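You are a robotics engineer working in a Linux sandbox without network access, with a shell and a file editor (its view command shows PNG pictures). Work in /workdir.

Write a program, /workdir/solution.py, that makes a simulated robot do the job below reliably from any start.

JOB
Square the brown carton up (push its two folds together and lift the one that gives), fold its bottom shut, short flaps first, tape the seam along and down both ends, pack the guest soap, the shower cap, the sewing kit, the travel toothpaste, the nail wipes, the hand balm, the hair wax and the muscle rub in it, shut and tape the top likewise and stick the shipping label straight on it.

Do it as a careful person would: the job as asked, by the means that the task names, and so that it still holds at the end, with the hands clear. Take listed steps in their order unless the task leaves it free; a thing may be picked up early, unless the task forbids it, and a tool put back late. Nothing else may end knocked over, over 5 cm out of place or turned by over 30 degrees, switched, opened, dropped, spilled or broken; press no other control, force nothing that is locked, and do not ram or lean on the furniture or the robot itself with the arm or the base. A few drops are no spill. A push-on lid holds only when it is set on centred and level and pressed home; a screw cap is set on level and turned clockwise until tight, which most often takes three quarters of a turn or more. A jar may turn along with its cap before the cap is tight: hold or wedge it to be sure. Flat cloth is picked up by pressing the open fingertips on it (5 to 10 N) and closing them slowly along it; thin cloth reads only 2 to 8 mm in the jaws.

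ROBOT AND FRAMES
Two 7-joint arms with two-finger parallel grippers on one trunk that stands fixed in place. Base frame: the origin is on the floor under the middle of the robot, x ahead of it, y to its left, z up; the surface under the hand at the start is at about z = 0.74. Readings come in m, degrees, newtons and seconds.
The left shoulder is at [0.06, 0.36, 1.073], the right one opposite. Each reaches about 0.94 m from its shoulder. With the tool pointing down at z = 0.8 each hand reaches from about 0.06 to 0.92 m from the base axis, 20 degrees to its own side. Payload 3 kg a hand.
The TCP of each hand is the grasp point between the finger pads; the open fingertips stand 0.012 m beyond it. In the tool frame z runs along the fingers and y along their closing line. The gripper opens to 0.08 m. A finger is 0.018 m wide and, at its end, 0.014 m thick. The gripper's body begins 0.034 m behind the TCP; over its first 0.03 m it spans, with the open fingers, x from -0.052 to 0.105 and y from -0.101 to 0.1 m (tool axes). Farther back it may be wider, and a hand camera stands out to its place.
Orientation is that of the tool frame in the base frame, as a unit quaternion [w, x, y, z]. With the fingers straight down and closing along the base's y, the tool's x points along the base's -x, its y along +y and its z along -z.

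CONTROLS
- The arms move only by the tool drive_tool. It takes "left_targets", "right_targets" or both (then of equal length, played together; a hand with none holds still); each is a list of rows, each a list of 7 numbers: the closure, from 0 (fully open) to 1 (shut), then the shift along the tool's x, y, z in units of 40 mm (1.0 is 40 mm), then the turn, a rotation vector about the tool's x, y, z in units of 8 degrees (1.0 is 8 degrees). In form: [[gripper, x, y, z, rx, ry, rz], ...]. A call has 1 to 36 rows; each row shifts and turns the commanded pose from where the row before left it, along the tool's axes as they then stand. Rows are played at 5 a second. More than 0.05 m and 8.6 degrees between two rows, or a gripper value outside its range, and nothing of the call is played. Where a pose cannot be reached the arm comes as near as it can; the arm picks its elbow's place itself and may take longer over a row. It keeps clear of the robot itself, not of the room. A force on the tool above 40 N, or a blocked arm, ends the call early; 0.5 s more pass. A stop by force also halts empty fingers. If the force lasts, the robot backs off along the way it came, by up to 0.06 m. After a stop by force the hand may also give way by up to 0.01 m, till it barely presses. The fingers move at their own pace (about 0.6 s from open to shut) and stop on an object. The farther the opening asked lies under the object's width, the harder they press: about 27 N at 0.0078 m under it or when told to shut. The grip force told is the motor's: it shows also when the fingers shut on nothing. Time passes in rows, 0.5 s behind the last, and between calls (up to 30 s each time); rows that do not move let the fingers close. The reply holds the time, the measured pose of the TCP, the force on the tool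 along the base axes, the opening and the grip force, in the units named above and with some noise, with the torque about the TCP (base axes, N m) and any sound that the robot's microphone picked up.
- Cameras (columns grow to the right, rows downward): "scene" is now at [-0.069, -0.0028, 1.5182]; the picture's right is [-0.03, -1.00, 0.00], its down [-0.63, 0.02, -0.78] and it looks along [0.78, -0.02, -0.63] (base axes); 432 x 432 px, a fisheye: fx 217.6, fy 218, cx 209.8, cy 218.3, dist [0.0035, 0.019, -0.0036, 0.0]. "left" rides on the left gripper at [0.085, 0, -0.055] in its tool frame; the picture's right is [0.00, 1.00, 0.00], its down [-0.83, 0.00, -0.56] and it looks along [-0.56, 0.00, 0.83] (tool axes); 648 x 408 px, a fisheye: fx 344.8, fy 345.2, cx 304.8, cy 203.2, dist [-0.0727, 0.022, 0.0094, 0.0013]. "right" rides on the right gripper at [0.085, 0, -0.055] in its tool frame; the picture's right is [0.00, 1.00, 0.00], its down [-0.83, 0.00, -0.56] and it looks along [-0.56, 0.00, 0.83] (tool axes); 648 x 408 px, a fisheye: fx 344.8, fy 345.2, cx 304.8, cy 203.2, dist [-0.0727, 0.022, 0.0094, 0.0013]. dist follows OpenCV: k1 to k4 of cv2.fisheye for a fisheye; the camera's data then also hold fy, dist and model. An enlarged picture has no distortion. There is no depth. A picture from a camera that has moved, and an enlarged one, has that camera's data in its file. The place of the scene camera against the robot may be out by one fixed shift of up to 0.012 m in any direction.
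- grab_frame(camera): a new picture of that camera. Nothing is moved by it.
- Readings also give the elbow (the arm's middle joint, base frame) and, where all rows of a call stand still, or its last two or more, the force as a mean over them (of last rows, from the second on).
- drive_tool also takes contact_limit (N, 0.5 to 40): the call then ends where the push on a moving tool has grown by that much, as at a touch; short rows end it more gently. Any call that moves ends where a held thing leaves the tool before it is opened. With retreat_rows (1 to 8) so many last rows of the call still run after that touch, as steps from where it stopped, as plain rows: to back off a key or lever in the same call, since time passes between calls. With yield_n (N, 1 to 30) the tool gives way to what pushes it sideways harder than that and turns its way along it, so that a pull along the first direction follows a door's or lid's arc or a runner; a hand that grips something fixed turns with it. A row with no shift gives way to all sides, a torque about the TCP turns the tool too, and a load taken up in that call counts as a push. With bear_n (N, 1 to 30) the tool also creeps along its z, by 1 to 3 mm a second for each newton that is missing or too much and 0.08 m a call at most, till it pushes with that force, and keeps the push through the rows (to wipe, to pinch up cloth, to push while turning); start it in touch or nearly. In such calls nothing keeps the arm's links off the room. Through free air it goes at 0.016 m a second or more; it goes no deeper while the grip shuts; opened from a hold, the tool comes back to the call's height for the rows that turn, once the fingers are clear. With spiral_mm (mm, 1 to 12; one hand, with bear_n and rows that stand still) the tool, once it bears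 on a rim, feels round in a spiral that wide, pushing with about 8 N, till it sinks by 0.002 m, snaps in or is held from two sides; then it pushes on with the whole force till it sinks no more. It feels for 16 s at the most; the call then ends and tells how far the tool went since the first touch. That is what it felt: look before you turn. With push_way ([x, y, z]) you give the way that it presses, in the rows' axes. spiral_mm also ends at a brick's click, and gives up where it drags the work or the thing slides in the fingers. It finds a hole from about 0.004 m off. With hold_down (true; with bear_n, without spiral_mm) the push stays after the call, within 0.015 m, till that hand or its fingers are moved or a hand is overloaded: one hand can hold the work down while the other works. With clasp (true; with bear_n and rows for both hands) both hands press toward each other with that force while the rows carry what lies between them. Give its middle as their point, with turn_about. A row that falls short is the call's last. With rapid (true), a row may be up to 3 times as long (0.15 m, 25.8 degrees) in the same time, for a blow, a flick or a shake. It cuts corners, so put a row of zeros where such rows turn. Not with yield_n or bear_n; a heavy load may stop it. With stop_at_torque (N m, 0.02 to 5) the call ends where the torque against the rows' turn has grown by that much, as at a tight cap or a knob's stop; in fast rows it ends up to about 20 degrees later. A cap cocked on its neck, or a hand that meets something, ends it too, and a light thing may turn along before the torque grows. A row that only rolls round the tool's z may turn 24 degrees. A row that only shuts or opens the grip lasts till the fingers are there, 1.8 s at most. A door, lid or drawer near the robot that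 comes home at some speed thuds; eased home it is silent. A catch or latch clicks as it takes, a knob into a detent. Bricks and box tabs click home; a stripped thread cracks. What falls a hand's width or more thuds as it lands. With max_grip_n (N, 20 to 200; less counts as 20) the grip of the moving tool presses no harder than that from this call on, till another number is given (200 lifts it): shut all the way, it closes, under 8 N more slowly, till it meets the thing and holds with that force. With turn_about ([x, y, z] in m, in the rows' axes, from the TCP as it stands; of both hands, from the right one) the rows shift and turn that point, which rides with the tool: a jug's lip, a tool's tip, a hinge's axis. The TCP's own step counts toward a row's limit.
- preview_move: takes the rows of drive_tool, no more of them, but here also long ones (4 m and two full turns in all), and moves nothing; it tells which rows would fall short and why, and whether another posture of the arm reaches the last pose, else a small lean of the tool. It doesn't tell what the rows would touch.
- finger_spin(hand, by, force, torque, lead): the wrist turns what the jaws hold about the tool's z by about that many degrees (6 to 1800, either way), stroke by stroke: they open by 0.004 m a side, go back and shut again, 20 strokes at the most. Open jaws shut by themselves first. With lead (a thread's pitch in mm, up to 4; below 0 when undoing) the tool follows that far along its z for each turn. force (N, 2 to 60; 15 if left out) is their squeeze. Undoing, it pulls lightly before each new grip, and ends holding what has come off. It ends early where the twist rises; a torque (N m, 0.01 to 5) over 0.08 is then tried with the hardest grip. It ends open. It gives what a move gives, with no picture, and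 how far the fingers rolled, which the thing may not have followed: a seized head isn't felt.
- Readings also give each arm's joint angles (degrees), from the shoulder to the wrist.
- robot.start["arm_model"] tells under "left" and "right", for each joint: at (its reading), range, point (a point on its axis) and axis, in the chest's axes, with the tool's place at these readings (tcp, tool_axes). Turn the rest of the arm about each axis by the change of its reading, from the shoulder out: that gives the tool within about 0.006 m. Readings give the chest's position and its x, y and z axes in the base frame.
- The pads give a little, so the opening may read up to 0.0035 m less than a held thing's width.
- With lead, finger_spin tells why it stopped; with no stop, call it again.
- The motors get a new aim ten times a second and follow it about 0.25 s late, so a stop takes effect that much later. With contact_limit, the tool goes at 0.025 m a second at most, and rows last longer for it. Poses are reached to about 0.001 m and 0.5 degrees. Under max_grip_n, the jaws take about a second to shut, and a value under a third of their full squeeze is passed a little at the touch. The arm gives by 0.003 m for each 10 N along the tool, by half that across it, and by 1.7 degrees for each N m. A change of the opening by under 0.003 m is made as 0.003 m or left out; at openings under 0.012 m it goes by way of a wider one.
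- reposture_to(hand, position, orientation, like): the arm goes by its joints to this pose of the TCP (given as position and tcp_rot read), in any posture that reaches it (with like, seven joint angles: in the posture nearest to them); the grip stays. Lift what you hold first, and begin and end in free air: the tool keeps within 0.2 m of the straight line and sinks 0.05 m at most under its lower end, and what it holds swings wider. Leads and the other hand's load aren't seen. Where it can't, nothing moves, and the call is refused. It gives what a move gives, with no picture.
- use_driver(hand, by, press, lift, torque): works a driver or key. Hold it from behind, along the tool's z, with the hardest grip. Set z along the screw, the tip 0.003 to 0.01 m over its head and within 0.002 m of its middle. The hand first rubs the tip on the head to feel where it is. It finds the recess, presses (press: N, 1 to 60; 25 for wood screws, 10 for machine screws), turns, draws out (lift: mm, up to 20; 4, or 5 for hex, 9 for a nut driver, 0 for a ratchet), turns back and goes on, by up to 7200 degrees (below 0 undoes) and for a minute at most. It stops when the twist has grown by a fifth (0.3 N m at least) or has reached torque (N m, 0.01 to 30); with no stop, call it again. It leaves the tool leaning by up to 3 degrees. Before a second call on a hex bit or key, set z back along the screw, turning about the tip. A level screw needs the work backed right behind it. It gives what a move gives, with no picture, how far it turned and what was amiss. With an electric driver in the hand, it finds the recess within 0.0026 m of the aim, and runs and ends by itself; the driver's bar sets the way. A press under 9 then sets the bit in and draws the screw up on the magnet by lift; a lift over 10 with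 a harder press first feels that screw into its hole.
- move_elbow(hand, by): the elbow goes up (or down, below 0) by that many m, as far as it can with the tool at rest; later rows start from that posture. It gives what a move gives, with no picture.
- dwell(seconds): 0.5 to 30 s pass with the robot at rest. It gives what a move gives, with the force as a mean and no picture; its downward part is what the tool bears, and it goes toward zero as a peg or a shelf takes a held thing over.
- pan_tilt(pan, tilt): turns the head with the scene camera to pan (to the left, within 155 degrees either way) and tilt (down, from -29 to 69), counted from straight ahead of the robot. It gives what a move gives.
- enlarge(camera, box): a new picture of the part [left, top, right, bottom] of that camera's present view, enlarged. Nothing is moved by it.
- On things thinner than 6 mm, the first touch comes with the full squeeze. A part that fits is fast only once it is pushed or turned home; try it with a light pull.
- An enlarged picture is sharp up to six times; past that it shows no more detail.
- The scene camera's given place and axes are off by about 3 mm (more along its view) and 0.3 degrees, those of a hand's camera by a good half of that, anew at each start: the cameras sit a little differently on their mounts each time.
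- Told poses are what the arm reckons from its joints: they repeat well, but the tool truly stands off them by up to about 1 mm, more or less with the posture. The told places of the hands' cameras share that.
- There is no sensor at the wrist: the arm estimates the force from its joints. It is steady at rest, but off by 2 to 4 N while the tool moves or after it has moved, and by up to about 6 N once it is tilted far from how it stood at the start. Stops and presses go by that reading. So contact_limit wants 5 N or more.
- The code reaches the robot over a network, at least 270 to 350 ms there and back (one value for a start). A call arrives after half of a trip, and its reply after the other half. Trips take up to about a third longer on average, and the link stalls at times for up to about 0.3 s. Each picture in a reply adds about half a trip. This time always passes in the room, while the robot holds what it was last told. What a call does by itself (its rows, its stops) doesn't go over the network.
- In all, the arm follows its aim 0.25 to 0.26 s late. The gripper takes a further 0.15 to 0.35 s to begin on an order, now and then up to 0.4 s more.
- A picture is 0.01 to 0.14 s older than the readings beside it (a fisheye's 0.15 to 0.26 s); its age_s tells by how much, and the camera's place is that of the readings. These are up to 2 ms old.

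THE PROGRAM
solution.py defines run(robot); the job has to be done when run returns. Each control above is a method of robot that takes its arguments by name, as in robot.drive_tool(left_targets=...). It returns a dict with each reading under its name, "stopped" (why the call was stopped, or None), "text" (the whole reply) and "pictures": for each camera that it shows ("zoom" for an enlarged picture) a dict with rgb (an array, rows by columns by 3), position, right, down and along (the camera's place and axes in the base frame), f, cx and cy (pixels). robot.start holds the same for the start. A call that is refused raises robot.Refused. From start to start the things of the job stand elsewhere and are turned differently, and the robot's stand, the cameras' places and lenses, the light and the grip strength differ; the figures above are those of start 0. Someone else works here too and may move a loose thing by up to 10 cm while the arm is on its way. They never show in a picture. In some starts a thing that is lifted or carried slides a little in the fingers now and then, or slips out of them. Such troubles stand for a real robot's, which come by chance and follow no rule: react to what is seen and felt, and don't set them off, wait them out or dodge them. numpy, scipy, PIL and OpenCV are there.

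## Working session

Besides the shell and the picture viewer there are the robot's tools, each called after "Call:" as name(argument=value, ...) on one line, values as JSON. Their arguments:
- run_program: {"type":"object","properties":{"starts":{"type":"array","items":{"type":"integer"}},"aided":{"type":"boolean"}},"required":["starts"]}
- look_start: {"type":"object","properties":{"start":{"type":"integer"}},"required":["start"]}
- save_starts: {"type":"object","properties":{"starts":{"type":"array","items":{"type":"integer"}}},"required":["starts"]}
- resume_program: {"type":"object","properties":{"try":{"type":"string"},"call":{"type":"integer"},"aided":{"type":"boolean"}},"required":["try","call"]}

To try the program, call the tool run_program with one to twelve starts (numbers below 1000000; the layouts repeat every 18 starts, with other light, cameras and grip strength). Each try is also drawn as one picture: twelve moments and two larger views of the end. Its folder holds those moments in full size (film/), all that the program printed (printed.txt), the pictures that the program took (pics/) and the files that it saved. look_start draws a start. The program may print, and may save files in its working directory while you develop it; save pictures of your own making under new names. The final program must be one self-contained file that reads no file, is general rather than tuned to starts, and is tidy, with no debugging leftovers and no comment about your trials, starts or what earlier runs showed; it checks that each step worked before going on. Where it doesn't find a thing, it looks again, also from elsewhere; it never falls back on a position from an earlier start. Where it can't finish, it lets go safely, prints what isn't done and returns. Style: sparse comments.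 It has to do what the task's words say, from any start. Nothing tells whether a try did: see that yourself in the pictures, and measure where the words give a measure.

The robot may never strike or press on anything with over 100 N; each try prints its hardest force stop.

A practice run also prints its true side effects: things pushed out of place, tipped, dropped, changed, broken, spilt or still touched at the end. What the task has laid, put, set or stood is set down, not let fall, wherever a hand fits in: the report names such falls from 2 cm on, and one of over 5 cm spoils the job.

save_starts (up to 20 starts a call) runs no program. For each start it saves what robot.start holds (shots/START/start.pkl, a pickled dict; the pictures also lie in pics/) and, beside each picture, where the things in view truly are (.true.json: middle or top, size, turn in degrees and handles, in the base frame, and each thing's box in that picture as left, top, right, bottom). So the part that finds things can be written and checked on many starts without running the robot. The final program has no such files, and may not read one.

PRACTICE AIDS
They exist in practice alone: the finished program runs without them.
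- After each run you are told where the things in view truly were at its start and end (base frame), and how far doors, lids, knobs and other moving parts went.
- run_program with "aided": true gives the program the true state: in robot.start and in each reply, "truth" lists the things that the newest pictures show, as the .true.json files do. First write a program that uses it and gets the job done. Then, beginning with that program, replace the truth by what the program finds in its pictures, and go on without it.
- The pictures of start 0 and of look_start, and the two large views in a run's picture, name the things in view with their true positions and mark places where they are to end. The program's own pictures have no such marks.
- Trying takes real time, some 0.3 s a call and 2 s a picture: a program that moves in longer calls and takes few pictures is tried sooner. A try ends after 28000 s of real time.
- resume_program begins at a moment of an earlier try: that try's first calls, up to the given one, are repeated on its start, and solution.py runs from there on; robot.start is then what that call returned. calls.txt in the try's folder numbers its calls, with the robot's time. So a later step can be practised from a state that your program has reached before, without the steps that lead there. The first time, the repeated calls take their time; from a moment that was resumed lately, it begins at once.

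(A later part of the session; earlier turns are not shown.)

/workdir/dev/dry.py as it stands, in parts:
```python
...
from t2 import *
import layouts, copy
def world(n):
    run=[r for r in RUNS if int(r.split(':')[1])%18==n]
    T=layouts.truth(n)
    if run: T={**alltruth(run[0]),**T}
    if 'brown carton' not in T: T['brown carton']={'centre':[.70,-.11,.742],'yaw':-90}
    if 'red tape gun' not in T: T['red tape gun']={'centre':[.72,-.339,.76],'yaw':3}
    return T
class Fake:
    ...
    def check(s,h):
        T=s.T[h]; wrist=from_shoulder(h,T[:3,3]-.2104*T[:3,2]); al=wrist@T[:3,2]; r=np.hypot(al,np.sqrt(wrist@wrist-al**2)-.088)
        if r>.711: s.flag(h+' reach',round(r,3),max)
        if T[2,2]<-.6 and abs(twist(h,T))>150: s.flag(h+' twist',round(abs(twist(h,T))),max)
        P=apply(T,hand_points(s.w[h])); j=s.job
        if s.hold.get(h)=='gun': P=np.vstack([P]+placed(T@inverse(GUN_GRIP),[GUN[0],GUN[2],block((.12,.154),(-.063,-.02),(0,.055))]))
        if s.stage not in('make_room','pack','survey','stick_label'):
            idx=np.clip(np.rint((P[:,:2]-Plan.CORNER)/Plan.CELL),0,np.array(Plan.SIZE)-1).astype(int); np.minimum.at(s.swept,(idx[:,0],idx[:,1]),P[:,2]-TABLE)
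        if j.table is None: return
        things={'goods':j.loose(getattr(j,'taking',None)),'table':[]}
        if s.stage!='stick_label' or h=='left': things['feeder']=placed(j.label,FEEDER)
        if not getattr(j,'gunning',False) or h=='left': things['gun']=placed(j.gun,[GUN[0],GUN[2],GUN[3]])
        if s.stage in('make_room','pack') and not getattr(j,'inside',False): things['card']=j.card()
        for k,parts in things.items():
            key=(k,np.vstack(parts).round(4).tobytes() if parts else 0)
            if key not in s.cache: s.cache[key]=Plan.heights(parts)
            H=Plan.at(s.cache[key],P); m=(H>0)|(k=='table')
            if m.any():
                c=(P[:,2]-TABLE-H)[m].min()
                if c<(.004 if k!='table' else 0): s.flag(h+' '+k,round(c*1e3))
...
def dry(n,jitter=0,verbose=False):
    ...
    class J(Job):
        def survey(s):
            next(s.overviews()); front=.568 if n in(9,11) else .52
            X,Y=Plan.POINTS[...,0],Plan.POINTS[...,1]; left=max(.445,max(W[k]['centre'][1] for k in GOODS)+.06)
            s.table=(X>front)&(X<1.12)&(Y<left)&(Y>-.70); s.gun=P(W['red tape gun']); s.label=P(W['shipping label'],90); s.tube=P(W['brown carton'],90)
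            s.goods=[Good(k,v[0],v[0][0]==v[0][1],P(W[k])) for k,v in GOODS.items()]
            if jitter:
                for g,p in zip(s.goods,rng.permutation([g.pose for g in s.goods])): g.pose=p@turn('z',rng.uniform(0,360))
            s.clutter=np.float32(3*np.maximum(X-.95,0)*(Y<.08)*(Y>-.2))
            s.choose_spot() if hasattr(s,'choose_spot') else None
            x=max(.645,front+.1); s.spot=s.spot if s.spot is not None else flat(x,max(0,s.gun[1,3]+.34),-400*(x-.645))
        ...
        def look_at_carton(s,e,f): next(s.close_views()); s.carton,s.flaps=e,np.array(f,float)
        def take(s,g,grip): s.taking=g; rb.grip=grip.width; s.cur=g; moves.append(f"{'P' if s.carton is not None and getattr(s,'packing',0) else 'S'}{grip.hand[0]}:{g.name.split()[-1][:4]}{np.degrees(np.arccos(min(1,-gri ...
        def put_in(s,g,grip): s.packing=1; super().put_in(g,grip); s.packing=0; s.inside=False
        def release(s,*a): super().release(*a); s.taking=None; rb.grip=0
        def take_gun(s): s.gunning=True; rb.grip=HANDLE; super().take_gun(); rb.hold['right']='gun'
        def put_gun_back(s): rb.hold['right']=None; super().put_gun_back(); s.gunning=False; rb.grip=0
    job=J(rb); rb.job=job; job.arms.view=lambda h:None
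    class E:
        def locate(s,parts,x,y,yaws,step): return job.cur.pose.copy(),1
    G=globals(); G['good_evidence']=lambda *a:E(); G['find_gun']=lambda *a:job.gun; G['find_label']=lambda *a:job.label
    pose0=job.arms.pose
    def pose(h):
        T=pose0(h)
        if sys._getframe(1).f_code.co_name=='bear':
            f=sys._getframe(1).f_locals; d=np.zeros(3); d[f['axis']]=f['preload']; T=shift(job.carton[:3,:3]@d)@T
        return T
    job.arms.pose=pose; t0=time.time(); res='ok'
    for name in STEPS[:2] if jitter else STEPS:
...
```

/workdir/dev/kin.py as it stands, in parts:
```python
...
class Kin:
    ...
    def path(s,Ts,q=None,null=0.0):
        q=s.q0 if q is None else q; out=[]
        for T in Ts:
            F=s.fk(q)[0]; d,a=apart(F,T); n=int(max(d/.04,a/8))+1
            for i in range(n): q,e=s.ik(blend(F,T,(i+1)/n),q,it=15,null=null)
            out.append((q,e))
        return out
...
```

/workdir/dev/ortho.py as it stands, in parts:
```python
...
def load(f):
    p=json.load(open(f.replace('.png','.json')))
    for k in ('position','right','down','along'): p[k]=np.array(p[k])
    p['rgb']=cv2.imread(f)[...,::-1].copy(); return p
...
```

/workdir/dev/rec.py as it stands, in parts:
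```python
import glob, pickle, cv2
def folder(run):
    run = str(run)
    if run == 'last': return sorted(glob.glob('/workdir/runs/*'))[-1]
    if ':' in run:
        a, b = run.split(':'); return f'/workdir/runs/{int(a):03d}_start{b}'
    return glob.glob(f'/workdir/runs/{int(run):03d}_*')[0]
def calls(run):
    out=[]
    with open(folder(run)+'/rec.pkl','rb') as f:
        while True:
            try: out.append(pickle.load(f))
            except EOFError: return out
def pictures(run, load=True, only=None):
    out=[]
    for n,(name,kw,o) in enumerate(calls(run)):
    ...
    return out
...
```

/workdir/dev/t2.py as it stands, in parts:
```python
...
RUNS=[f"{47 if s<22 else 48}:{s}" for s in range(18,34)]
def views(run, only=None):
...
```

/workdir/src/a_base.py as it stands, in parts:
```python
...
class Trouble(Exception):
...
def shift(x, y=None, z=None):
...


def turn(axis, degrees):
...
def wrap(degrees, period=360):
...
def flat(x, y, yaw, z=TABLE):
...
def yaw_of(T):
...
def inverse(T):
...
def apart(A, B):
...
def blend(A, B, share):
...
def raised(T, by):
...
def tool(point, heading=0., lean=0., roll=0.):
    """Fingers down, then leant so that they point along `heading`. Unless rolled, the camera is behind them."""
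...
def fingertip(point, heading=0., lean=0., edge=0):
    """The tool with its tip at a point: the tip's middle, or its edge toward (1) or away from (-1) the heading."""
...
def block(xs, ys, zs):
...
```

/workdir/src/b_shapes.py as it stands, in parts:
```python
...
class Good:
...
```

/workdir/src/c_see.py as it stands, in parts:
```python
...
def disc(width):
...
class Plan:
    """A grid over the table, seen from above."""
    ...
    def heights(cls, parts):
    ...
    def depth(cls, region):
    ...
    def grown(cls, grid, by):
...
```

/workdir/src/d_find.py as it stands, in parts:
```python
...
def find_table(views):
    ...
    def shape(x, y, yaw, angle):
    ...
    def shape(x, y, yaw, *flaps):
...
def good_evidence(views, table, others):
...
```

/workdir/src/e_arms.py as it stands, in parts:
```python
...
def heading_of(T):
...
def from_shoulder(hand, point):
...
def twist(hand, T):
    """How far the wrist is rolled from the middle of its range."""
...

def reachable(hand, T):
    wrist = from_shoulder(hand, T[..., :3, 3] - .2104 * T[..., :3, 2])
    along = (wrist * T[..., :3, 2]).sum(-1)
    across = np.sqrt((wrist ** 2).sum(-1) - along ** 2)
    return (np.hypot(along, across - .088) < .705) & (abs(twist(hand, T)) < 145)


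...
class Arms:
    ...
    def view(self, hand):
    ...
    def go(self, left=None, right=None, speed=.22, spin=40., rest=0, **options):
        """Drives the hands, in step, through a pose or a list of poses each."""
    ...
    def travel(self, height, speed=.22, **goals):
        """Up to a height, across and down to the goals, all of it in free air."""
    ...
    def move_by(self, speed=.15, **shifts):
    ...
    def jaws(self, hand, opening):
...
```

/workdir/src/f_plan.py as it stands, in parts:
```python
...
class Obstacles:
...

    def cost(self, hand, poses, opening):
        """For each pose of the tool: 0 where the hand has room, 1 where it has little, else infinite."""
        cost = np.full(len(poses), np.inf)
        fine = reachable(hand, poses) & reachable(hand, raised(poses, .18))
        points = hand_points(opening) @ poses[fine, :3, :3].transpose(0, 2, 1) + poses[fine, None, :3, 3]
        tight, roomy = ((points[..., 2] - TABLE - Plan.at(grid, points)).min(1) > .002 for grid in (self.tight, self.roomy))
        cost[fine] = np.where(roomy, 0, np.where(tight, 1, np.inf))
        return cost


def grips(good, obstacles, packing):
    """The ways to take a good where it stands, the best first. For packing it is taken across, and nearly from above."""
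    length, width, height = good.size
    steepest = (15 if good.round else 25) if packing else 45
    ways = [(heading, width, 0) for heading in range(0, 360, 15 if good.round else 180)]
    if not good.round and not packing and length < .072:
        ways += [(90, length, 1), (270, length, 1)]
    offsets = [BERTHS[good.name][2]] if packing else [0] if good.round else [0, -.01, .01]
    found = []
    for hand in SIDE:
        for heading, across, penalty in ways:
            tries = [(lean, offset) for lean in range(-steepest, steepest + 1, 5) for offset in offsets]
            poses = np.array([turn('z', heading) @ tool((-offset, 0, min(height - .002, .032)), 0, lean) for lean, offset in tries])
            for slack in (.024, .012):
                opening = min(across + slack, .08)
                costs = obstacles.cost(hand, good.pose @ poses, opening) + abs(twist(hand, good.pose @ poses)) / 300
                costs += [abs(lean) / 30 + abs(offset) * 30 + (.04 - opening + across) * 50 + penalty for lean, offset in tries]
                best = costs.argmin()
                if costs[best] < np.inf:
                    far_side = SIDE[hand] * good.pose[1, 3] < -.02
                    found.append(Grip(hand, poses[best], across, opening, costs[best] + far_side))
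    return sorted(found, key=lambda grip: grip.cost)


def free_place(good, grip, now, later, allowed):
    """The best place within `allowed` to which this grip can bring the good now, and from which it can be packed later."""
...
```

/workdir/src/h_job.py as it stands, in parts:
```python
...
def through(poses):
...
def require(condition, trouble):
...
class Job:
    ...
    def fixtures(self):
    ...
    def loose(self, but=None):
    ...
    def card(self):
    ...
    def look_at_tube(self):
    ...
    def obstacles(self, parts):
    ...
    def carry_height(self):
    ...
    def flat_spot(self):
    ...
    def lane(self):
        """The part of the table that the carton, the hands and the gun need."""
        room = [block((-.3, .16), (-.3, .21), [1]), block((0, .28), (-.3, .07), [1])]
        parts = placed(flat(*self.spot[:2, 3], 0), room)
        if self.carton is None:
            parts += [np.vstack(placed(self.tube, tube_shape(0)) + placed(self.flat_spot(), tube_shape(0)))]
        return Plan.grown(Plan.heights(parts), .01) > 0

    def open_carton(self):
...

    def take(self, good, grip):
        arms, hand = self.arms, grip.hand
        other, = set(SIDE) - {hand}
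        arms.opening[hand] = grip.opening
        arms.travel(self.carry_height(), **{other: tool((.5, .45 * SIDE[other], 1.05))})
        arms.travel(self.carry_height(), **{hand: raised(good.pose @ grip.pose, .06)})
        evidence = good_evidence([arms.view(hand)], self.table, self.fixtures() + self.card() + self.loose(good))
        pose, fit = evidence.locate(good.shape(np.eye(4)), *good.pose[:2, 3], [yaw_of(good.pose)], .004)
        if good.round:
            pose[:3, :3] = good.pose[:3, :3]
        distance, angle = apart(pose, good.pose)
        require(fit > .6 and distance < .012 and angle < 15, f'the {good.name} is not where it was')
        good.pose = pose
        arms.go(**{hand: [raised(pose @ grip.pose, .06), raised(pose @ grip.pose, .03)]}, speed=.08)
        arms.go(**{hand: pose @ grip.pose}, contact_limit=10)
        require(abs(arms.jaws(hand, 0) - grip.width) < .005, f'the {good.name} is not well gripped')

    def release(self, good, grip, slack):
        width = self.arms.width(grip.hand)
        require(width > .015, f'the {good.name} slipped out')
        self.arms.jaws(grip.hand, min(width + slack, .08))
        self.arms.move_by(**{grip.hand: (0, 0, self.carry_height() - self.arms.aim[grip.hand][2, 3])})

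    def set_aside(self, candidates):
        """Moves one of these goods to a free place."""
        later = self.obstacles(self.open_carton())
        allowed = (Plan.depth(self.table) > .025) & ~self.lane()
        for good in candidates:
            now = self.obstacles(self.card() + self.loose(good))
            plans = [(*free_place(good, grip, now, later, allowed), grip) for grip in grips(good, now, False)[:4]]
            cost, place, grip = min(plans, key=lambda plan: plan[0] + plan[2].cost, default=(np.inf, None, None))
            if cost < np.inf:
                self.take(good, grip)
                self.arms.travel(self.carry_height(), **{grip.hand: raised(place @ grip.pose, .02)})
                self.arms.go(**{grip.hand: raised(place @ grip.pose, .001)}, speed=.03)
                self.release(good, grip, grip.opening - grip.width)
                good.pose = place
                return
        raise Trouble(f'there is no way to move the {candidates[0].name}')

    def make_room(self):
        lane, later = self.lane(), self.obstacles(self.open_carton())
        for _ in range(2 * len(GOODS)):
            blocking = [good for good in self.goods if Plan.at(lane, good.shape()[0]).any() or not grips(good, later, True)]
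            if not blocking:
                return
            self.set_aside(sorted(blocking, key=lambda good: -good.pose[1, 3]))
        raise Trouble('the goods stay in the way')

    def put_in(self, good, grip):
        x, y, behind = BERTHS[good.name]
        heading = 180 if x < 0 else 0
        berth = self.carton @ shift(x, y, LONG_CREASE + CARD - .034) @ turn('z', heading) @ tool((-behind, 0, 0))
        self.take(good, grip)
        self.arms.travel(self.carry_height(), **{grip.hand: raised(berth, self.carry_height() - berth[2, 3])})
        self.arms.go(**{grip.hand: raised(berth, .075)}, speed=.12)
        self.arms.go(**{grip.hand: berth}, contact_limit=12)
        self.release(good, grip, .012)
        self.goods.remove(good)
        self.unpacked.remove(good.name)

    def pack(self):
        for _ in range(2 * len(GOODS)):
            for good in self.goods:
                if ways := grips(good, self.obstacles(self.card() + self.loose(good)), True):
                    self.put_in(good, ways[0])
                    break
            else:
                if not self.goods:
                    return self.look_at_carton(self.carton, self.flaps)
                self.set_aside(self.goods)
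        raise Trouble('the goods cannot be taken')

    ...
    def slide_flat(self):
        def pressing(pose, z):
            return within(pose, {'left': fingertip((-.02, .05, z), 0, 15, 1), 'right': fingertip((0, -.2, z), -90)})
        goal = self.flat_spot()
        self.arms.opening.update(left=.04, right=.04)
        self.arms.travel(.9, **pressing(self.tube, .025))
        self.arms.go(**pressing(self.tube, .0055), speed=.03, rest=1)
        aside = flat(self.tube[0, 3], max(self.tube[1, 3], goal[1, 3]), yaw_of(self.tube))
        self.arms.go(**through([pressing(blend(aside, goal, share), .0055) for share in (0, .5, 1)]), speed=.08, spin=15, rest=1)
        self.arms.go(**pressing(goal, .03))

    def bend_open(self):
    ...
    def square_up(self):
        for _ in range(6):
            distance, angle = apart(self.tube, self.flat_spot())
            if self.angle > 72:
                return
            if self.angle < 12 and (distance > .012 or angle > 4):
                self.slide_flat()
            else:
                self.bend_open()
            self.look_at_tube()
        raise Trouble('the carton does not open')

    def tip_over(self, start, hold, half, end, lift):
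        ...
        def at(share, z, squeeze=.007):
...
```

```bash
cd /workdir/dev; sed -i 's/G=globals();/G=vars(sys.modules["t2"]);/' dry.py; python3 dry.py 17; python3 dry.py 0 1 2 3 4 5 6 7 8 9 10 11 12 13 14 15 16 2>&1 | cut -c1-700
```

```text
survey 4
17 make_room: there is no way to move the travel toothpaste t=39 calls=20 cpu=1 Sl:wipe20 Sl:cap0 {'make_room left goods': 3.0}
0 make_room: there is no way to move the shower cap t=73 calls=38 cpu=2 Sl:balm0 Sl:wipe25 Sl:kit0 Sl:soap0 {}
1 make_room: there is no way to move the sewing kit t=108 calls=56 cpu=3 Sl:soap0 Sl:cap45 Sl:rub0 Sl:wipe0 Sl:toot30 Sl:wax0 {}
2 ok t=682 calls=273 cpu=5 Sl:soap0 Sl:rub0 Sl:cap35 Sr:kit10 Pl:soap0 Pl:cap0 Pr:kit0 Pl:toot0 Pl:wipe5 Pl:balm0 Pl:wax0 Pl:rub0 {'square_up right twist': 166.0, 'square_up left twist': 158.0, 'fold_short_top left twist': 176.0, 'fold_short_top right twist': 164.0, 'stick_label right twist': 168.0}
3 make_room: there is no way to move the sewing kit t=91 calls=47 cpu=3 Sl:rub0 Sl:soap0 Sl:wipe0 Sl:balm0 Sl:cap30 {}
4 ok t=647 calls=255 cpu=4 Sl:toot30 Sl:wax0 Pl:soap0 Pl:cap5 Pl:kit0 Pl:toot0 Pl:wipe0 Pl:balm0 Pl:wax0 Pl:rub0 {'square_up right twist': 160.0, 'square_up left twist': 158.0, 'stand_up left goods': -4.0, 'shut_bottom right reach': 0.716, 'fold_short_top left twist': 176.0, 'fold_short_top right twist': 164.0, 'stick_label right twist': 168.0}
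5 make_room: there is no way to move the shower cap t=75 calls=38 cpu=3 Sl:balm20 Sl:kit0 Sl:soap0 Sl:toot0 {'make_room left card': 3.0}
6 make_room: there is no way to move the muscle rub t=70 calls=38 cpu=2 Sl:toot25 Sl:soap5 Sl:kit0 Sl:wax0 {}
7 make_room: there is no way to move the shower cap t=24 calls=11 cpu=1 Sl:toot0 {}
8 make_room: there is no way to move the travel toothpaste t=75 calls=38 cpu=2 Sl:kit10 Sl:soap0 Sl:balm0 Sl:cap40 {}
9 make_room: there is no way to move the shower cap t=72 calls=38 cpu=2 Sl:wipe25 Sl:kit0 Sl:soap0 Sl:rub10 {}
10 ok t=749 calls=301 cpu=6 Sl:wipe10 Sl:wax0 Sl:rub0 Sl:kit0 Sl:balm0 Sl:cap40 Sr:toot40 Pl:soap0 Pl:cap5 Pl:kit0 Pr:toot0 Pl:wipe0 Pl:balm0 Pl:wax0 Pl:rub0 {'square_up right twist': 160.0, 'square_up left twist': 158.0, 'shut_bottom right reach': 0.712, 'fold_short_top left twist': 176.0, 'fold_short_top right twist': 164.0, 'stick_label right twist': 168.0}
11 ok t=707 calls=281 cpu=5 Sl:rub25 Sl:toot0 Sl:soap0 Sl:kit40 Pl:soap0 Pl:cap0 Pl:kit0 Pl:toot0 Pl:wipe0 Pl:balm0 Pl:wax0 Pl:rub0 {'square_up right twist': 166.0, 'square_up left twist': 157.0, 'fold_short_top right twist': 172.0, 'fold_short_top left twist': 163.0, 'stick_label right twist': 178.0}
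12 ok t=702 calls=283 cpu=5 Sl:soap0 Sl:rub0 Sl:wax0 Sl:toot0 Sr:kit35 Pl:soap0 Pl:cap25 Pr:kit0 Pl:toot0 Pl:wipe0 Pl:balm0 Pl:wax0 Pl:rub0 {'square_up right twist': 160.0, 'square_up left twist': 158.0, 'fold_short_top left twist': 176.0, 'fold_short_top right twist': 164.0, 'stick_label right reach': 0.713, 'stick_label right twist': 168.0}
13 ok t=722 calls=292 cpu=5 Sl:wipe40 Sl:soap5 Sl:cap0 Sl:rub0 Sl:toot20 Sr:kit35 Pl:soap5 Pl:cap0 Pr:kit0 Pl:toot0 Pl:wipe0 Pl:balm0 Pl:wax0 Pl:rub0 {'square_up right twist': 160.0, 'square_up left twist': 158.0, 'stand_up left goods': -4.0, 'fold_short_top left twist': 176.0, 'fold_short_top right twist': 164.0, 'stick_label right twist': 168.0}
14 make_room: there is no way to move the nail wipes t=57 calls=29 cpu=2 Sl:balm0 Sl:soap0 Sl:wax30 {}
15 make_room: there is no way to move the sewing kit t=55 calls=29 cpu=2 Sl:wax0 Sl:cap0 Sl:toot0 {}
16 make_room: there is no way to move the travel toothpaste t=36 calls=20 cpu=1 Sl:soap0 Sl:balm0 {}
```

```bash
cd /workdir/dev; cat > /tmp/q.py <<'E'
import sys; sys.path.insert(0,'/workdir/dev')
from dry import *
import json
ext={}
for run in RUNS:
    V=views(run,(2,3,5,6)); P=Plan.POINTS[find_table(V)]; ext[int(run.split(':')[1])%18]=[round(float(v),3) for v in (P[:,0].min(),P[:,0].max(),P[:,1].max(),P[:,1].min())]
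print(ext); json.dump(ext,open('/workdir/dev/tables.json','w'))
rb=dry(2)
S=-cv2.dilate(-rb.swept,disc(9))
print('    '+' '.join(f'{y*100:3.0f}' for y in np.arange(.30,-.33,-.02)))
for x in np.arange(.94,.49,-.02):
    print(f'{x*100:3.0f} '+' '.join((f'{v*1e3:3.0f}' if v<.075 else '  .') for v in Plan.at(S,np.array([[x,y] for y in np.arange(.30,-.33,-.02)]))))
E
python3 /tmp/q.py | cut -c1-600
```

```text
{0: [0.517, 1.147, 0.497, -0.802], 1: [0.52, 1.147, 0.46, -0.855], 2: [0.52, 1.147, 0.547, -0.762], 3: [0.52, 1.147, 0.553, -0.755], 4: [0.522, 1.147, 0.56, -0.758], 5: [0.52, 1.147, 0.55, -0.753], 6: [0.517, 1.147, 0.553, -0.75], 7: [0.517, 1.147, 0.547, -0.755], 8: [0.52, 1.147, 0.6, -0.703], 9: [0.568, 1.147, 0.497, -0.802], 10: [0.52, 1.147, 0.445, -0.855], 11: [0.568, 1.147, 0.598, -0.705], 12: [0.52, 1.147, 0.505, -0.797], 13: [0.522, 1.147, 0.55, -0.75], 14: [0.517, 1.147, 0.553, -0.758], 15: [0.517, 1.147, 0.507, -0.797]}
2 ok t=682 calls=273 cpu=5 Sl:soap0 Sl:rub0 Sl:cap35 Sr:kit10 Pl:soap0 Pl:cap0 Pr:kit0 Pl:toot0 Pl:wipe5 Pl:balm0 Pl:wax0 Pl:rub0 {'square_up right twist': 166.0, 'square_up left twist': 158.0, 'fold_short_top left twist': 176.0, 'fold_short_top right twist': 164.0, 'stick_label right twist': 168.0}
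     30  28  26  24  22  20  18  16  14  12  10   8   6   4   2  -0  -2  -4  -6  -8 -10 -12 -14 -16 -18 -20 -22 -24 -26 -28 -30 -32
 94   .   .   .   .   .   .   .   .   .   .   .   .   .   .   .   .   .   .   .   .   .   .   .   .   .   .   .   .   .   .   .   .
 92   .   .   .   .   .   .   .   .   .   .   .   .   .   .   .   .   .   .   .   .   .   .   .   .   .   .   .   .   .   .   .   .
 90   .   .   .   .   .   .   .   .   .   .   .   .   .   .   .   .   .   .   .   .   .   .   .   .   .   .   .   .   .   .   .   .
 88   .   .   .   .   .   .   .   .   .   .   .   .   .   .   .   .   .   .   .   .   .   .   .   .   .   .   .   .   .   .   .   .
 86   .   .   .   .   .   .   .   .   .   .   .   .   .   .   .   .   .   .   .   .   .   .   .   .   .   .   .   .   .   .   .   .
 84   .   .   .   .   .   .   .   .   .   .   .   .   .   .   .   .   .   .   .   .   .   .   .   .   .   .   .   .   .   .   .   .
 82   .   .   .   .   .   .   .   .   .   .   .   .   .   .   .   .  28   .   .   .   .   .   .   .   .   .   .   .   .   .   .  21
 80   .   .   .   .   .   .   .   .   .   .   .   .   .  28  28   .  28   .   .   .   .   .   .   .   .   .   .   .   .   .  21  21
 78   .   .   .  60   .   .   .   .   .   .   .   .   .   .   .   .   .   .   .   .   .   .   .   .   .   .   .  60   .   .  21   .
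 76   .   .  72  60  56  49  49  49  72  72   .   .   .  28  28   .  28   .   .   .   .  72  72  49  49  49  56  60  72   .  21   .
 74   .   .   .  55  41  39  39  39  47  51   .   .   .   .   .   .   .   .   .   .   .  56  52  39  39  39  41  49  52   .  21   .
 72   .  55  30  30  27  27  27  29  47  48   .   .   .   .   .   .   .   .   .   .   .  48  48  29  27  27  27  30  30  51  66  21
 70   .   .  55  55  39  39  30   0   2  51  67  67  67  67  67   .   .   .   .   .  74  56  52  48  39  32  19   3  52  51  66  20
 68   .   .  70  69  51  48   0   0   0   3   3   3   3   6   6   .   .   .  62  62  62  62  52   6   6   2   2   2  52   .  66  20
 66   .  51  57  42  32  23  42  42  30   1   1   1   1   1   1   3  53  53  53  62  45  45  43   6   6   6   6  49  52  62  66   .
 64  70  51  60  42  32  23  29  42  30   1   3   1   1  16  16  30  48  48  48  62  45  45  43  43  29  46  46  49  52  62   .   .
 62  70   .  60  42  29  12   0   0   0   1   1  42   1  30  42  42  42  42  42  74  66  12   6   6   6   2   2   3  52  70   .   .
 60  74  63  46  46  40  40   0   0   0   1   1  42   1  30  42  42  48  65   .   .  71  12  12   6   6   2   2   2  52  74  74   .
 58  68  55  39  39  33  33  37  12  12  12  35  39  39  39  42  42  42   .   .   .   .  12  12  12  26  39  39  49  52  68  68   .
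 56  68  48  32  32  46  12  12  44  44  31  31  31  31  35  65  65  65   .   .   .   .  52  30  30  12  12  32  48  52  68  68   .
 54   .   .   .  70  51  55  44  44  47  31  31  35  64  63  63   .  61   .   .   .   .  52  52  52  52  46  46  49  52   .   .   .
 52   .   .   .   .   .   .   .   .   .  31  31  31   .  24  24   .  24   .   .   .   .   .   .   .   .   .   .   .   .   .   .   .
 50   .   .   .   .   .   .   .   .   .   .  31  31   .  41  41   .  41   .   .   .   .   .   .   .   .   .   .   .   .   .   .   .
```

```bash
cd /workdir/dev; python3 - <<'E'
p='dry.py'; s=open(p).read()
s=s.replace("left=max(.445,max(W[k]['centre'][1] for k in GOODS)+.06)","left,right=json.load(open('/workdir/dev/tables.json')).get(str(n),[0,0,.55,-.75])[2:]").replace("(Y>-.70)","(Y>right)").replace("import layouts, copy","import layouts, copy, json")
s=s.replace("if T[2,2]<-.6 and abs(twist(h,T))>150","if T[2,2]<-.6 and abs(twist(h,T))>150 and s.stage in('make_room','pack')")
open(p,'w').write(s)
p='/workdir/src/h_job.py'; s=open(p).read()
s=s.replace("room = [block((-.3, .16), (-.3, .21), [1]), block((0, .28), (-.3, .07), [1])]","room = [block((-.3, x), (-.3, y), [1]) for x, y in ((.105, .245), (.135, .155), (.275, .05))]")
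open(p,'w').write(s)
E
python3 dry.py 0 1 2 3 4 5 6 7 8 9 10 11 12 13 14 15 16 17 2>&1 | cut -c1-400 | sed 's/P.:[a-z]*0 //g'
```

```text
0 make_room: there is no way to move the shower cap t=87 calls=47 cpu=3 Sl:toot0 Sl:balm0 Sl:wipe25 Sl:kit0 Sl:soap0 {}
1 make_room: there is no way to move the sewing kit t=123 calls=65 cpu=4 Sl:balm0 Sl:soap0 Sl:cap45 Sl:rub0 Sl:wipe0 Sl:toot30 Sl:wax0 {}
2 ok t=685 calls=273 cpu=6 Sl:soap0 Sl:rub0 Sl:cap35 Sr:kit10 Pl:wipe5 {'make_room left goods': 3.0}
3 make_room: there is no way to move the sewing kit t=71 calls=38 cpu=4 Sl:rub0 Sl:soap0 Sl:balm0 Sl:cap30 {}
4 ok t=677 calls=273 cpu=5 Sl:kit0 Sl:toot30 Sl:rub0 Sl:wax0 {'shut_bottom right reach': 0.716}
5 ok t=705 calls=282 cpu=6 Sl:balm20 Sl:kit0 Sl:soap0 Sl:toot0 Sl:cap40 {'make_room left card': 3.0}
6 make_room: there is no way to move the muscle rub t=74 calls=38 cpu=3 Sl:toot25 Sl:soap5 Sl:kit0 Sl:wax0 {}
7 make_room: there is no way to move the shower cap t=24 calls=11 cpu=1 Sl:toot0 {}
8 make_room: there is no way to move the travel toothpaste t=74 calls=38 cpu=3 Sl:kit10 Sl:soap0 Sl:balm0 Sl:cap40 {}
9 make_room: there is no way to move the shower cap t=75 calls=38 cpu=2 Sl:wipe25 Sl:kit0 Sl:soap0 Sl:rub10 {}
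10 ok t=754 calls=302 cpu=6 Sl:wipe10 Sl:wax0 Sl:rub0 Sl:kit0 Sl:balm0 Sl:cap40 Sr:toot40 {'shut_bottom right reach': 0.712}
11 ok t=693 calls=272 cpu=5 Sl:rub25 Sl:soap0 Sl:kit40 {}
12 ok t=704 calls=283 cpu=6 Sl:soap0 Sl:rub0 Sl:wax0 Sl:toot0 Sr:kit35 Pl:cap25 {'stick_label right reach': 0.713}
13 ok t=710 calls=283 cpu=6 Sl:wipe40 Sl:cap0 Sl:rub0 Sl:toot20 Sr:kit35 Pl:soap10 {}
14 make_room: there is no way to move the nail wipes t=70 calls=38 cpu=4 Sl:cap0 Sl:balm0 Sl:soap0 Sl:wax30 {}
15 ok t=680 calls=273 cpu=5 Sl:wax0 Sl:cap0 Sl:toot0 Sl:kit40 Pl:wipe5 {}
16 make_room: there is no way to move the travel toothpaste t=50 calls=29 cpu=3 Sl:wax0 Sl:soap0 Sl:balm0 {}
17 make_room: there is no way to move the travel toothpaste t=39 calls=20 cpu=1 Sl:wipe20 Sl:cap0 {'make_room left goods': 3.0}
```

```bash
cd /workdir/dev; cat > /tmp/q.py <<'E'
import sys; sys.path.insert(0,'/workdir/dev')
from dry import *
import t2
for n in map(int,sys.argv[1:]):
    import io,contextlib
    with contextlib.redirect_stdout(io.StringIO()): rb=dry(n)
    j=rb.job; lane,later=j.lane(),j.obstacles(j.open_carton()); allowed=(Plan.depth(j.table)>.025)&~lane
    for g in j.goods:
        if Plan.at(lane,g.shape()[0]).any() or not grips(g,later,True):
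            now=j.obstacles(j.card()+j.loose(g)); G=grips(g,now,False)
            print(n,g.name,g.pose[:2,3],round(wrap(yaw_of(g.pose),180)),'lane',Plan.at(lane,g.shape()[0]).any(),len(G),len(grips(g,Obstacles(now.heights*0),False)),[(x.hand,round(heading_of(x.pose)),round(np.degrees(np.arccos(-x.pose[2,2]))),round(free_place(g,x,now,later,allowed)[0],1)) for x in G[:3]])
E
python3 /tmp/q.py 0 1 3 6 7 8 9 14 16 17
```

```text
0 shower cap [0.892 0.056] -82 lane True 0 0 []
0 muscle rub [ 0.878 -0.027] -8 lane True 0 0 []
1 sewing kit [ 0.901 -0.077] -90 lane True 0 0 []
3 sewing kit [ 0.884 -0.041] -28 lane True 0 0 []
6 muscle rub [0.905 0.102] 8 lane False 0 0 []
7 shower cap [0.891 0.089] -66 lane True 0 0 []
7 nail wipes [ 0.874 -0.019] -51 lane True 0 0 []
8 travel toothpaste [ 0.878 -0.061] -78 lane True 0 0 []
9 shower cap [0.902 0.108] 63 lane False 0 0 []
9 travel toothpaste [ 0.9   -0.106] 66 lane True 0 0 []
14 travel toothpaste [0.856 0.126] 78 lane False 0 0 []
14 nail wipes [0.943 0.252] -58 lane False 0 0 []
16 sewing kit [0.918 0.145] -29 lane False 0 0 []
16 travel toothpaste [0.931 0.242] -27 lane False 0 0 []
17 travel toothpaste [0.894 0.299] 81 lane False 0 0 []
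```

```bash
cd /workdir/dev; cat > /tmp/q.py <<'E'
import sys; sys.path.insert(0,'/workdir/dev')
from t2 import *
import re,pickle
M=pickle.load(open('/workdir/shots/0/start.pkl','rb'))['arm_model']
for h in SIDE: print(h,M[h]['range'])
def pose(o,h):
    w,x,y,z=o[h+'_tcp_rot']; T=shift(o[h+'_position']); T[:3,:3]=Rotation.from_quat([x,y,z,w]).as_matrix(); return T
seen=set()
for run in (46,33,'48:22','48:25'):
  for name,kw,o in calls(run):
    if 'left_position' not in o: continue
    for h in SIDE:
        T=pose(o,h); m=re.search(h+r" joints allow a turn about the tool's z of: (.*)",o['text']); t=twist(h,T); lean=np.degrees(np.arccos(-T[2,2]))
        k=(h,round(t/25),round(lean/25))
        if m and k not in seen and lean<50 and abs(t)>90: seen.add(k); print(h,T[:3,3].round(2),'lean',round(lean),'twist',round(t),m.group(1),o[h+'_joint angles'])
E
python3 /tmp/q.py
```

```text
left [[-164.0, 164.0], [-99.0, 99.0], [-164.0, 164.0], [6.0, 174.0], [-164.0, 164.0], [-33.0, 179.0], [-209.0, 119.0]]
right [[-164.0, 164.0], [-99.0, 99.0], [-164.0, 164.0], [6.0, 174.0], [-164.0, 164.0], [-33.0, 179.0], [-209.0, 119.0]]
left [0.71 0.13 0.78] lean 0 twist 155 [350.0, -30.0] [18.4, 47.7, 1.7, 92.5, -1.6, 39.8, 110.7]
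right [ 0.71 -0.17  0.78] lean 0 twist -152 [40.0, -350.0] [24.8, 46.4, -8.8, 95.9, 10.3, 38.6, 100.5]
left [0.64 0.15 0.79] lean 24 twist 155 [350.0, -50.0] [1.3, 38.1, 16.7, 113.2, 29.2, 26.8, 78.7]
right [ 0.65 -0.12  0.89] lean 20 twist -157 [40.0, -350.0] [20.0, 25.5, -0.6, 112.9, 31.5, 38.8, 85.1]
left [0.59 0.01 1.03] lean 0 twist 169 [340.0, 0.0] [55.1, 18.2, -23.6, 102.8, 8.5, 60.7, 118.7]/tmp/q.py:13: RuntimeWarning: invalid value encountered in arccos
  T=pose(o,h); m=re.search(h+r" joints allow a turn about the tool's z of: (.*)",o['text']); t=twist(h,T); lean=np.degrees(np.arccos(-T[2,2]))
Traceback (most recent call last):
  File "/tmp/q.py", line 14, in <module>
    k=(h,round(t/25),round(lean/25))
                     ~~~~~^^^^^^^^^
ValueError: cannot convert float NaN to integer
```

```bash
cd /workdir; python3 - <<'E'
p='/workdir/src/e_arms.py'; s=open(p).read()
s=s.replace("def reachable(hand, T):","def reachable(hand, T, limit=.708):").replace("< .705) & (abs(twist(hand, T)) < 145)","< limit) & (abs(twist(hand, T)) < 155)")
open(p,'w').write(s)
p='/workdir/src/f_plan.py'; s=open(p).read()
s=s.replace("""    def cost(self, hand, poses, opening):""","""    def cost(self, hand, poses, opening, limit=.708):""")
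s=s.replace("fine = reachable(hand, poses) & reachable(hand, raised(poses, .18))","fine = reachable(hand, poses, limit) & reachable(hand, raised(poses, .18), limit)")
s=s.replace("""    offsets = [BERTHS[good.name][2]] if packing else [0] if good.round else [0, -.01, .01]
""","")
s=s.replace("""            tries = [(lean, offset) for lean in range(-steepest, steepest + 1, 5) for offset in offsets]
""","""            most = .004 if good.round else (length + width - across) / 2 - .012
            offsets = [BERTHS[good.name][2]] if packing else np.linspace(-most, most, 5)
            tries = [(lean, offset) for lean in range(-steepest, steepest + 1, 5) for offset in offsets]
""")
s=s.replace("costs += [abs(lean) / 30 + abs(offset) * 30 + (.04 - opening + across) * 50 + penalty for lean, offset in tries]","costs += [abs(lean) / 30 + abs(offset) * 40 - 60 * (opening - across) + penalty for lean, offset in tries]")
s+='''

def pull(good, obstacles):
    """A hand, its shut fingertips' pose on the good's top, and the poses through which they draw it within reach."""
    hand = 'left' if good.pose[1, 3] > 0 else 'right'
    out = from_shoulder(hand, good.pose[:3, 3])
    outward = np.degrees(np.arctan2(out[1], out[0]))
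    middle = good.pose[:3, 3] + (0, 0, good.size[2])
    presses = np.array([fingertip(middle - short * np.array([*way(outward), 0]), outward + 180 + aside, -lean, 1)
                        for short in (0, .004, .008) for lean in (30, 35, 40, 45) for aside in (0, -15, 15)])
    fine = obstacles.cost(hand, presses, 0, .712) < np.inf
    if not fine.any():
        return None
    press = inverse(good.pose) @ presses[fine.argmax()]
    for distance in (.04, .06, .08, .1):
        for aside in (0, -30, 30, -60, 60):
            for spin in [0] if good.round else (0, -20, 20, -40, 40):
                end = shift(*-distance * way(outward + aside), 0) @ good.pose @ turn('z', spin)
                path = np.array([blend(good.pose, end, share) for share in np.linspace(0, 1, 6)])
                clear = not any(Plan.at(obstacles.heights, good.shape(pose)[0]).any() for pose in path[1:])
                if clear and (obstacles.cost(hand, path @ press, 0, .712) < np.inf).all():
                    if grips(Good(good.name, good.size, good.round, end @ shift(0, 0, 0)), obstacles, False, .698):
                        return hand, press, path
'''
s=s.replace("def grips(good, obstacles, packing):","def grips(good, obstacles, packing, limit=.708):").replace("obstacles.cost(hand, good.pose @ poses, opening) +","obstacles.cost(hand, good.pose @ poses, opening, limit) +").replace("end @ shift(0, 0, 0)","end")
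open(p,'w').write(s)

p='/workdir/src/h_job.py'; s=open(p).read()
i=s.index("    def take(self, good, grip):"); j=s.index("    def release(")
s=s[:i]+'''    def approach(self, good, hand, pose, opening):
        """Brings the hand over the good, has a close look, and goes down to `pose` in the good's frame."""
        arms = self.arms
        other, = set(SIDE) - {hand}
        parked = tool((.5, .45 * SIDE[other], 1.05))
        if apart(arms.aim[other], parked)[0] > .02:
            arms.travel(self.carry_height(), **{other: parked})
        arms.opening[hand] = max(opening, .04)
        arms.travel(self.carry_height(), **{hand: raised(good.pose @ pose, .06)})
        evidence = good_evidence([arms.view(hand)], self.table, self.fixtures() + self.card() + self.loose(good))
        seen, fit = evidence.locate(good.shape(np.eye(4)), *good.pose[:2, 3], [yaw_of(good.pose)], .004)
        if good.round:
            seen[:3, :3] = good.pose[:3, :3]
        distance, angle = apart(seen, good.pose)
        require(fit > .6 and distance < .012 and angle < 15, f'the {good.name} is not where it was')
        good.pose, arms.opening[hand] = seen, opening
        arms.go(**{hand: [raised(seen @ pose, z) for z in (.06, .03)]}, speed=.06)
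        arms.go(**{hand: seen @ pose}, contact_limit=12)

    def take(self, good, grip):
        self.approach(good, grip.hand, grip.pose, grip.opening)
        require(abs(self.arms.jaws(grip.hand, 0) - grip.width) < .005, f'the {good.name} is not well gripped')

    def draw_near(self, candidates):
        for good in candidates:
            if plan := pull(good, self.obstacles(self.card() + self.loose(good))):
                hand, press, path = plan
                move = inverse(good.pose) @ path
                self.approach(good, hand, raised(press, .004), 0)
                self.arms.go(**{hand: good.pose @ raised(press, -.003)}, speed=.02)
                self.arms.go(**{hand: good.pose @ move @ raised(press, -.003)}, speed=.04, spin=15)
                self.arms.move_by(**{hand: (0, 0, .06)})
                good.pose = good.pose @ move[-1]
                return True

'''+s[j:]
s=s.replace("""                good.pose = place
                return
        raise Trouble(f'there is no way to move the {candidates[0].name}')
""","""                good.pose = place
                return True
""")
i=s.index("    def make_room(self):"); j=s.index("    def put_in(")
s=s[:i]+'''    def make_room(self):
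        """Clears the carton's lane of goods, and slides the flat carton to its spot."""
        later = self.obstacles(self.open_carton())
        for _ in range(3 * len(GOODS)):
            lane = self.lane()
            awkward = [good for good in self.goods if Plan.at(lane, good.shape()[0]).any() or not grips(good, later, True)]
            awkward.sort(key=lambda good: good.pose[0, 3])
            if self.set_aside(awkward):
                continue
            distance, angle = apart(self.tube, self.flat_spot())
            if self.angle < 12 and (distance > .012 or angle > 4):
                self.slide_flat()
            elif not self.draw_near(awkward):
                require(not any(Plan.at(lane, good.shape()[0]).any() for good in self.goods), 'goods stay in the way')
                return
        raise Trouble('the goods stay in the way')

'''+s[j:]
s=s.replace("""                self.set_aside(self.goods)
""","""                require(self.set_aside(self.goods) or self.draw_near(self.goods), 'the goods cannot be reached')
""")
s=s.replace("""        aside = flat(self.tube[0, 3], max(self.tube[1, 3], goal[1, 3]), yaw_of(self.tube))
        self.arms.go(**through([pressing(blend(aside, goal, share), .0055) for share in (0, .5, 1)]), speed=.08, spin=15, rest=1)
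        self.arms.go(**pressing(goal, .03))
""","""        self.arms.go(**through([pressing(blend(self.tube, goal, share), .0055) for share in (.5, 1)]), speed=.08, spin=15, rest=1)
        self.arms.go(**pressing(goal, .03))
        self.look_at_tube()
""")
s=s.replace("""            else:
                self.bend_open()
            self.look_at_tube()
""","""            else:
                self.bend_open()
                self.look_at_tube()
""")
s=s.replace("return Plan.grown(Plan.heights(parts), .01) > 0","return Plan.grown(Plan.heights(parts), .008) > 0")
open(p,'w').write(s)
p='/workdir/dev/dry.py'; s=open(p).read()
s=s.replace("def take(s,g,grip): s.taking=g; rb.grip=grip.width; s.cur=g;","def approach(s,g,h,p,o):\n            s.taking=g; s.cur=g\n            if o==0: rb.grip=0; moves.append('PULL'+h[0]+g.name[-4:])\n            super().approach(g,h,p,o)\n        def take(s,g,grip): rb.grip=grip.width;")
open(p,'w').write(s)
E
cd dev; python3 dry.py 0 1 2 3 4 5 6 7 8 9 10 11 12 13 14 15 16 17 2>&1 | cut -c1-400 | sed -E 's/P.:[a-z]*0 //g'
```

```text
0 ok t=756 calls=297 cpu=9 Sl:balm0 Sl:toot0 Sl:kit0 Sl:soap0 Sr:rub40 Sl:wipe20 PULLl cap Sl:cap25 {'make_room left card': -8.0, 'make_room right card': -3.0, 'make_room right twist': 154.0}
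1 ok t=756 calls=299 cpu=8 Sl:wax0 Sl:rub0 Sl:balm0 Sl:wipe0 Sl:soap0 Sl:toot30 Sr:kit45 Sl:cap40 {'make_room right card': -3.0, 'make_room left card': -8.0, 'make_room right twist': 154.0, 'stand_up left goods': -4.0, 'shut_bottom right reach': 0.745, 'shut_top right reach': 0.732}
2 ok t=679 calls=267 cpu=6 Sl:soap0 Sl:rub0 Sr:kit30 Sl:cap30 Pl:wipe5 {'make_room right twist': 161.0, 'make_room left card': -8.0, 'make_room right card': -3.0}
3 ok t=713 calls=280 cpu=8 Sl:soap0 Sl:balm0 Sl:rub0 Sl:cap30 PULLr kit Sr:kit35 {'make_room right twist': 155.0, 'make_room left card': -8.0, 'make_room right card': -3.0}
4 ok t=676 calls=263 cpu=6 Sl:rub0 Sl:wax0 Sl:kit0 Sl:toot30 {'make_room right twist': 156.0, 'make_room left card': -8.0, 'make_room right card': -3.0, 'shut_bottom right reach': 0.716}
5 ok t=692 calls=271 cpu=6 Sl:soap0 Sl:kit0 Sl:toot0 Sl:cap40 Sl:balm20 {'make_room left card': -8.0, 'make_room right twist': 154.0, 'make_room right card': -3.0}
6 ok t=684 calls=271 cpu=6 Sl:soap10 Sl:kit0 Sl:wax0 Sl:toot20 Sl:rub40 {'make_room left card': -8.0, 'make_room right card': -3.0, 'make_room right twist': 154.0}
7 ok t=698 calls=266 cpu=5 Sl:toot0 Sr:wipe45 PULLl cap Sl:cap20 Pl:kit10 {'make_room right twist': 154.0, 'make_room left card': -8.0, 'make_room right card': -3.0, 'make_room left reach': 0.712}
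8 ok t=722 calls=280 cpu=7 Sl:balm0 Sl:soap0 Sl:kit10 Sl:cap40 PULLraste Sr:toot20 {'make_room right twist': 155.0, 'make_room left card': -8.0, 'make_room right card': -3.0}
9 ok t=762 calls=296 cpu=6 Sl:soap0 Sl:kit0 Sl:rub10 Sl:cap40 Sl:wipe25 PULLraste Sr:toot25 {'make_room left card': -8.0, 'make_room right card': -3.0, 'make_room right twist': 153.0, 'make_room right gun': 3.0, 'stand_up left goods': -6.0, 'shut_bottom right reach': 0.725, 'shut_top right reach': 0.712}
10 ok t=737 calls=291 cpu=7 Sl:kit0 Sl:wax0 Sl:rub0 Sl:balm0 Sl:wipe10 Sl:cap35 Sr:toot25 {'make_room left card': -8.0, 'make_room right card': -3.0, 'make_room right twist': 154.0, 'shut_bottom right reach': 0.712}
11 ok t=688 calls=263 cpu=5 Sl:soap0 Sl:kit45 Sl:rub25 {'make_room right twist': 162.0, 'make_room left card': -8.0, 'make_room right card': -3.0}
12 ok t=698 calls=275 cpu=7 Sl:rub0 Sl:soap0 Sl:toot0 Sl:wax0 Sr:kit40 Pl:cap25 {'make_room left card': -8.0, 'make_room right card': -3.0, 'make_room right twist': 154.0, 'stick_label right reach': 0.713}
13 ok t=708 calls=275 cpu=7 Sl:rub0 Sl:cap0 Sl:toot15 Sr:kit45 Sl:wipe45 Pl:soap10 {'make_room left card': -8.0, 'make_room right card': -3.0, 'make_room right twist': 154.0}
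14 ok t=740 calls=292 cpu=9 Sl:cap0 Sl:soap0 Sl:balm0 Sl:wax25 PULLlaste Sl:toot5 PULLlipes Sl:wipe30 {'make_room left card': -8.0, 'make_room right card': -3.0, 'make_room right twist': 154.0, 'make_room left twist': 155.0, 'shut_bottom right feeder': -9.0, 'shut_top right feeder': -9.0}
15 ok t=671 calls=263 cpu=5 Sl:cap0 Sl:wax0 Sl:toot0 Sl:kit40 {'make_room left card': -8.0, 'make_room right card': -3.0, 'make_room right twist': 154.0}
16 ok t=690 calls=271 cpu=7 Sl:wax0 Sl:soap0 Sl:balm0 Sl:kit40 Sl:toot45 {'make_room left twist': 154.0, 'make_room left card': -8.0, 'make_room right gun': -6.0, 'make_room right card': -3.0, 'make_room right twist': 154.0, 'shut_bottom right feeder': -9.0, 'shut_top right feeder': -9.0}
17 ok t=666 calls=255 cpu=4 Sl:cap5 Sl:wipe20 PULLlaste Pl:toot10 {'make_room right twist': 154.0, 'make_room left card': -8.0, 'make_room right card': -3.0, 'make_room left twist': 155.0}
```

```bash
cd /workdir/dev; cat > /tmp/q.py <<'E'
import sys; sys.path.insert(0,'/workdir/dev')
from dry import *
for n in range(18):
    W=world(n); g=W['red tape gun']; l=W['shipping label']; G=flat(*g['centre'][:2],g['yaw']); L=flat(*l['centre'][:2],l['yaw']+90); H=G@GUN_GRIP
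    w=from_shoulder('right',H[:3,3]-.2104*H[:3,2]); al=w@H[:3,2]; r=np.hypot(al,np.sqrt(w@w-al**2)-.088)
    print(n,g['centre'],g['yaw'],'stretch',round(r,3),'label in gun frame',(inverse(G)@L)[:2,3].round(3),round(yaw_of(inverse(G)@L)),l['centre'][:2])
E
python3 /tmp/q.py; python3 show.py 48:32 3 520 2 3 5 6 9 12
```

```text
0 [0.719, -0.421, 0.769] 2.0 stretch 0.542 label in gun frame [ 0.071 -0.137] -2 [0.795, -0.555]
1 [0.795, -0.466, 0.769] 3.0 stretch 0.624 label in gun frame [-0.033 -0.187] 20 [0.772, -0.654]
2 [0.732, -0.355, 0.769] -1.0 stretch 0.549 label in gun frame [ 0.04  -0.162] 2 [0.769, -0.518]
3 [0.719, -0.371, 0.769] 2.0 stretch 0.538 label in gun frame [ 0.071 -0.137] -2 [0.795, -0.505]
4 [0.741, -0.344, 0.769] 4.0 stretch 0.56 label in gun frame [ 0.149 -0.186] 6 [0.903, -0.519]
5 [0.719, -0.371, 0.769] 2.0 stretch 0.538 label in gun frame [ 0.071 -0.137] -2 [0.795, -0.505]
6 [0.719, -0.371, 0.769] 2.0 stretch 0.538 label in gun frame [ 0.071 -0.137] -2 [0.795, -0.505]
7 [0.719, -0.371, 0.769] 2.0 stretch 0.538 label in gun frame [ 0.071 -0.137] -2 [0.795, -0.505]
8 [0.719, -0.321, 0.769] 2.0 stretch 0.538 label in gun frame [ 0.071 -0.137] -2 [0.795, -0.455]
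9 [0.799, -0.398, 0.769] -7.0 stretch 0.616 label in gun frame [ 0.121 -0.156] 8 [0.9, -0.568]
10 [0.719, -0.471, 0.769] 2.0 stretch 0.551 label in gun frame [ 0.071 -0.137] -2 [0.795, -0.605]
11 [0.72, -0.339, 0.76] 3 stretch 0.539 label in gun frame [ 0.112 -0.149] -9 [0.84, -0.482]
12 [0.698, -0.406, 0.769] 5.0 stretch 0.521 label in gun frame [ 0.191 -0.182] -10 [0.904, -0.571]
13 [0.709, -0.359, 0.769] 3.0 stretch 0.528 label in gun frame [ 0.117 -0.174] -15 [0.835, -0.527]
14 [0.71, -0.35, 0.769] 1.0 stretch 0.528 label in gun frame [-0.036 -0.179] 14 [0.677, -0.53]
15 [0.719, -0.421, 0.769] 2.0 stretch 0.542 label in gun frame [ 0.071 -0.137] -2 [0.795, -0.555]
16 [0.709, -0.387, 0.769] 1.0 stretch 0.529 label in gun frame [-0.014 -0.148] -9 [0.698, -0.535]
17 [0.72, -0.339, 0.76] 3 stretch 0.539 label in gun frame [ 0.069 -0.12 ] -3 [0.795, -0.455]
6
```

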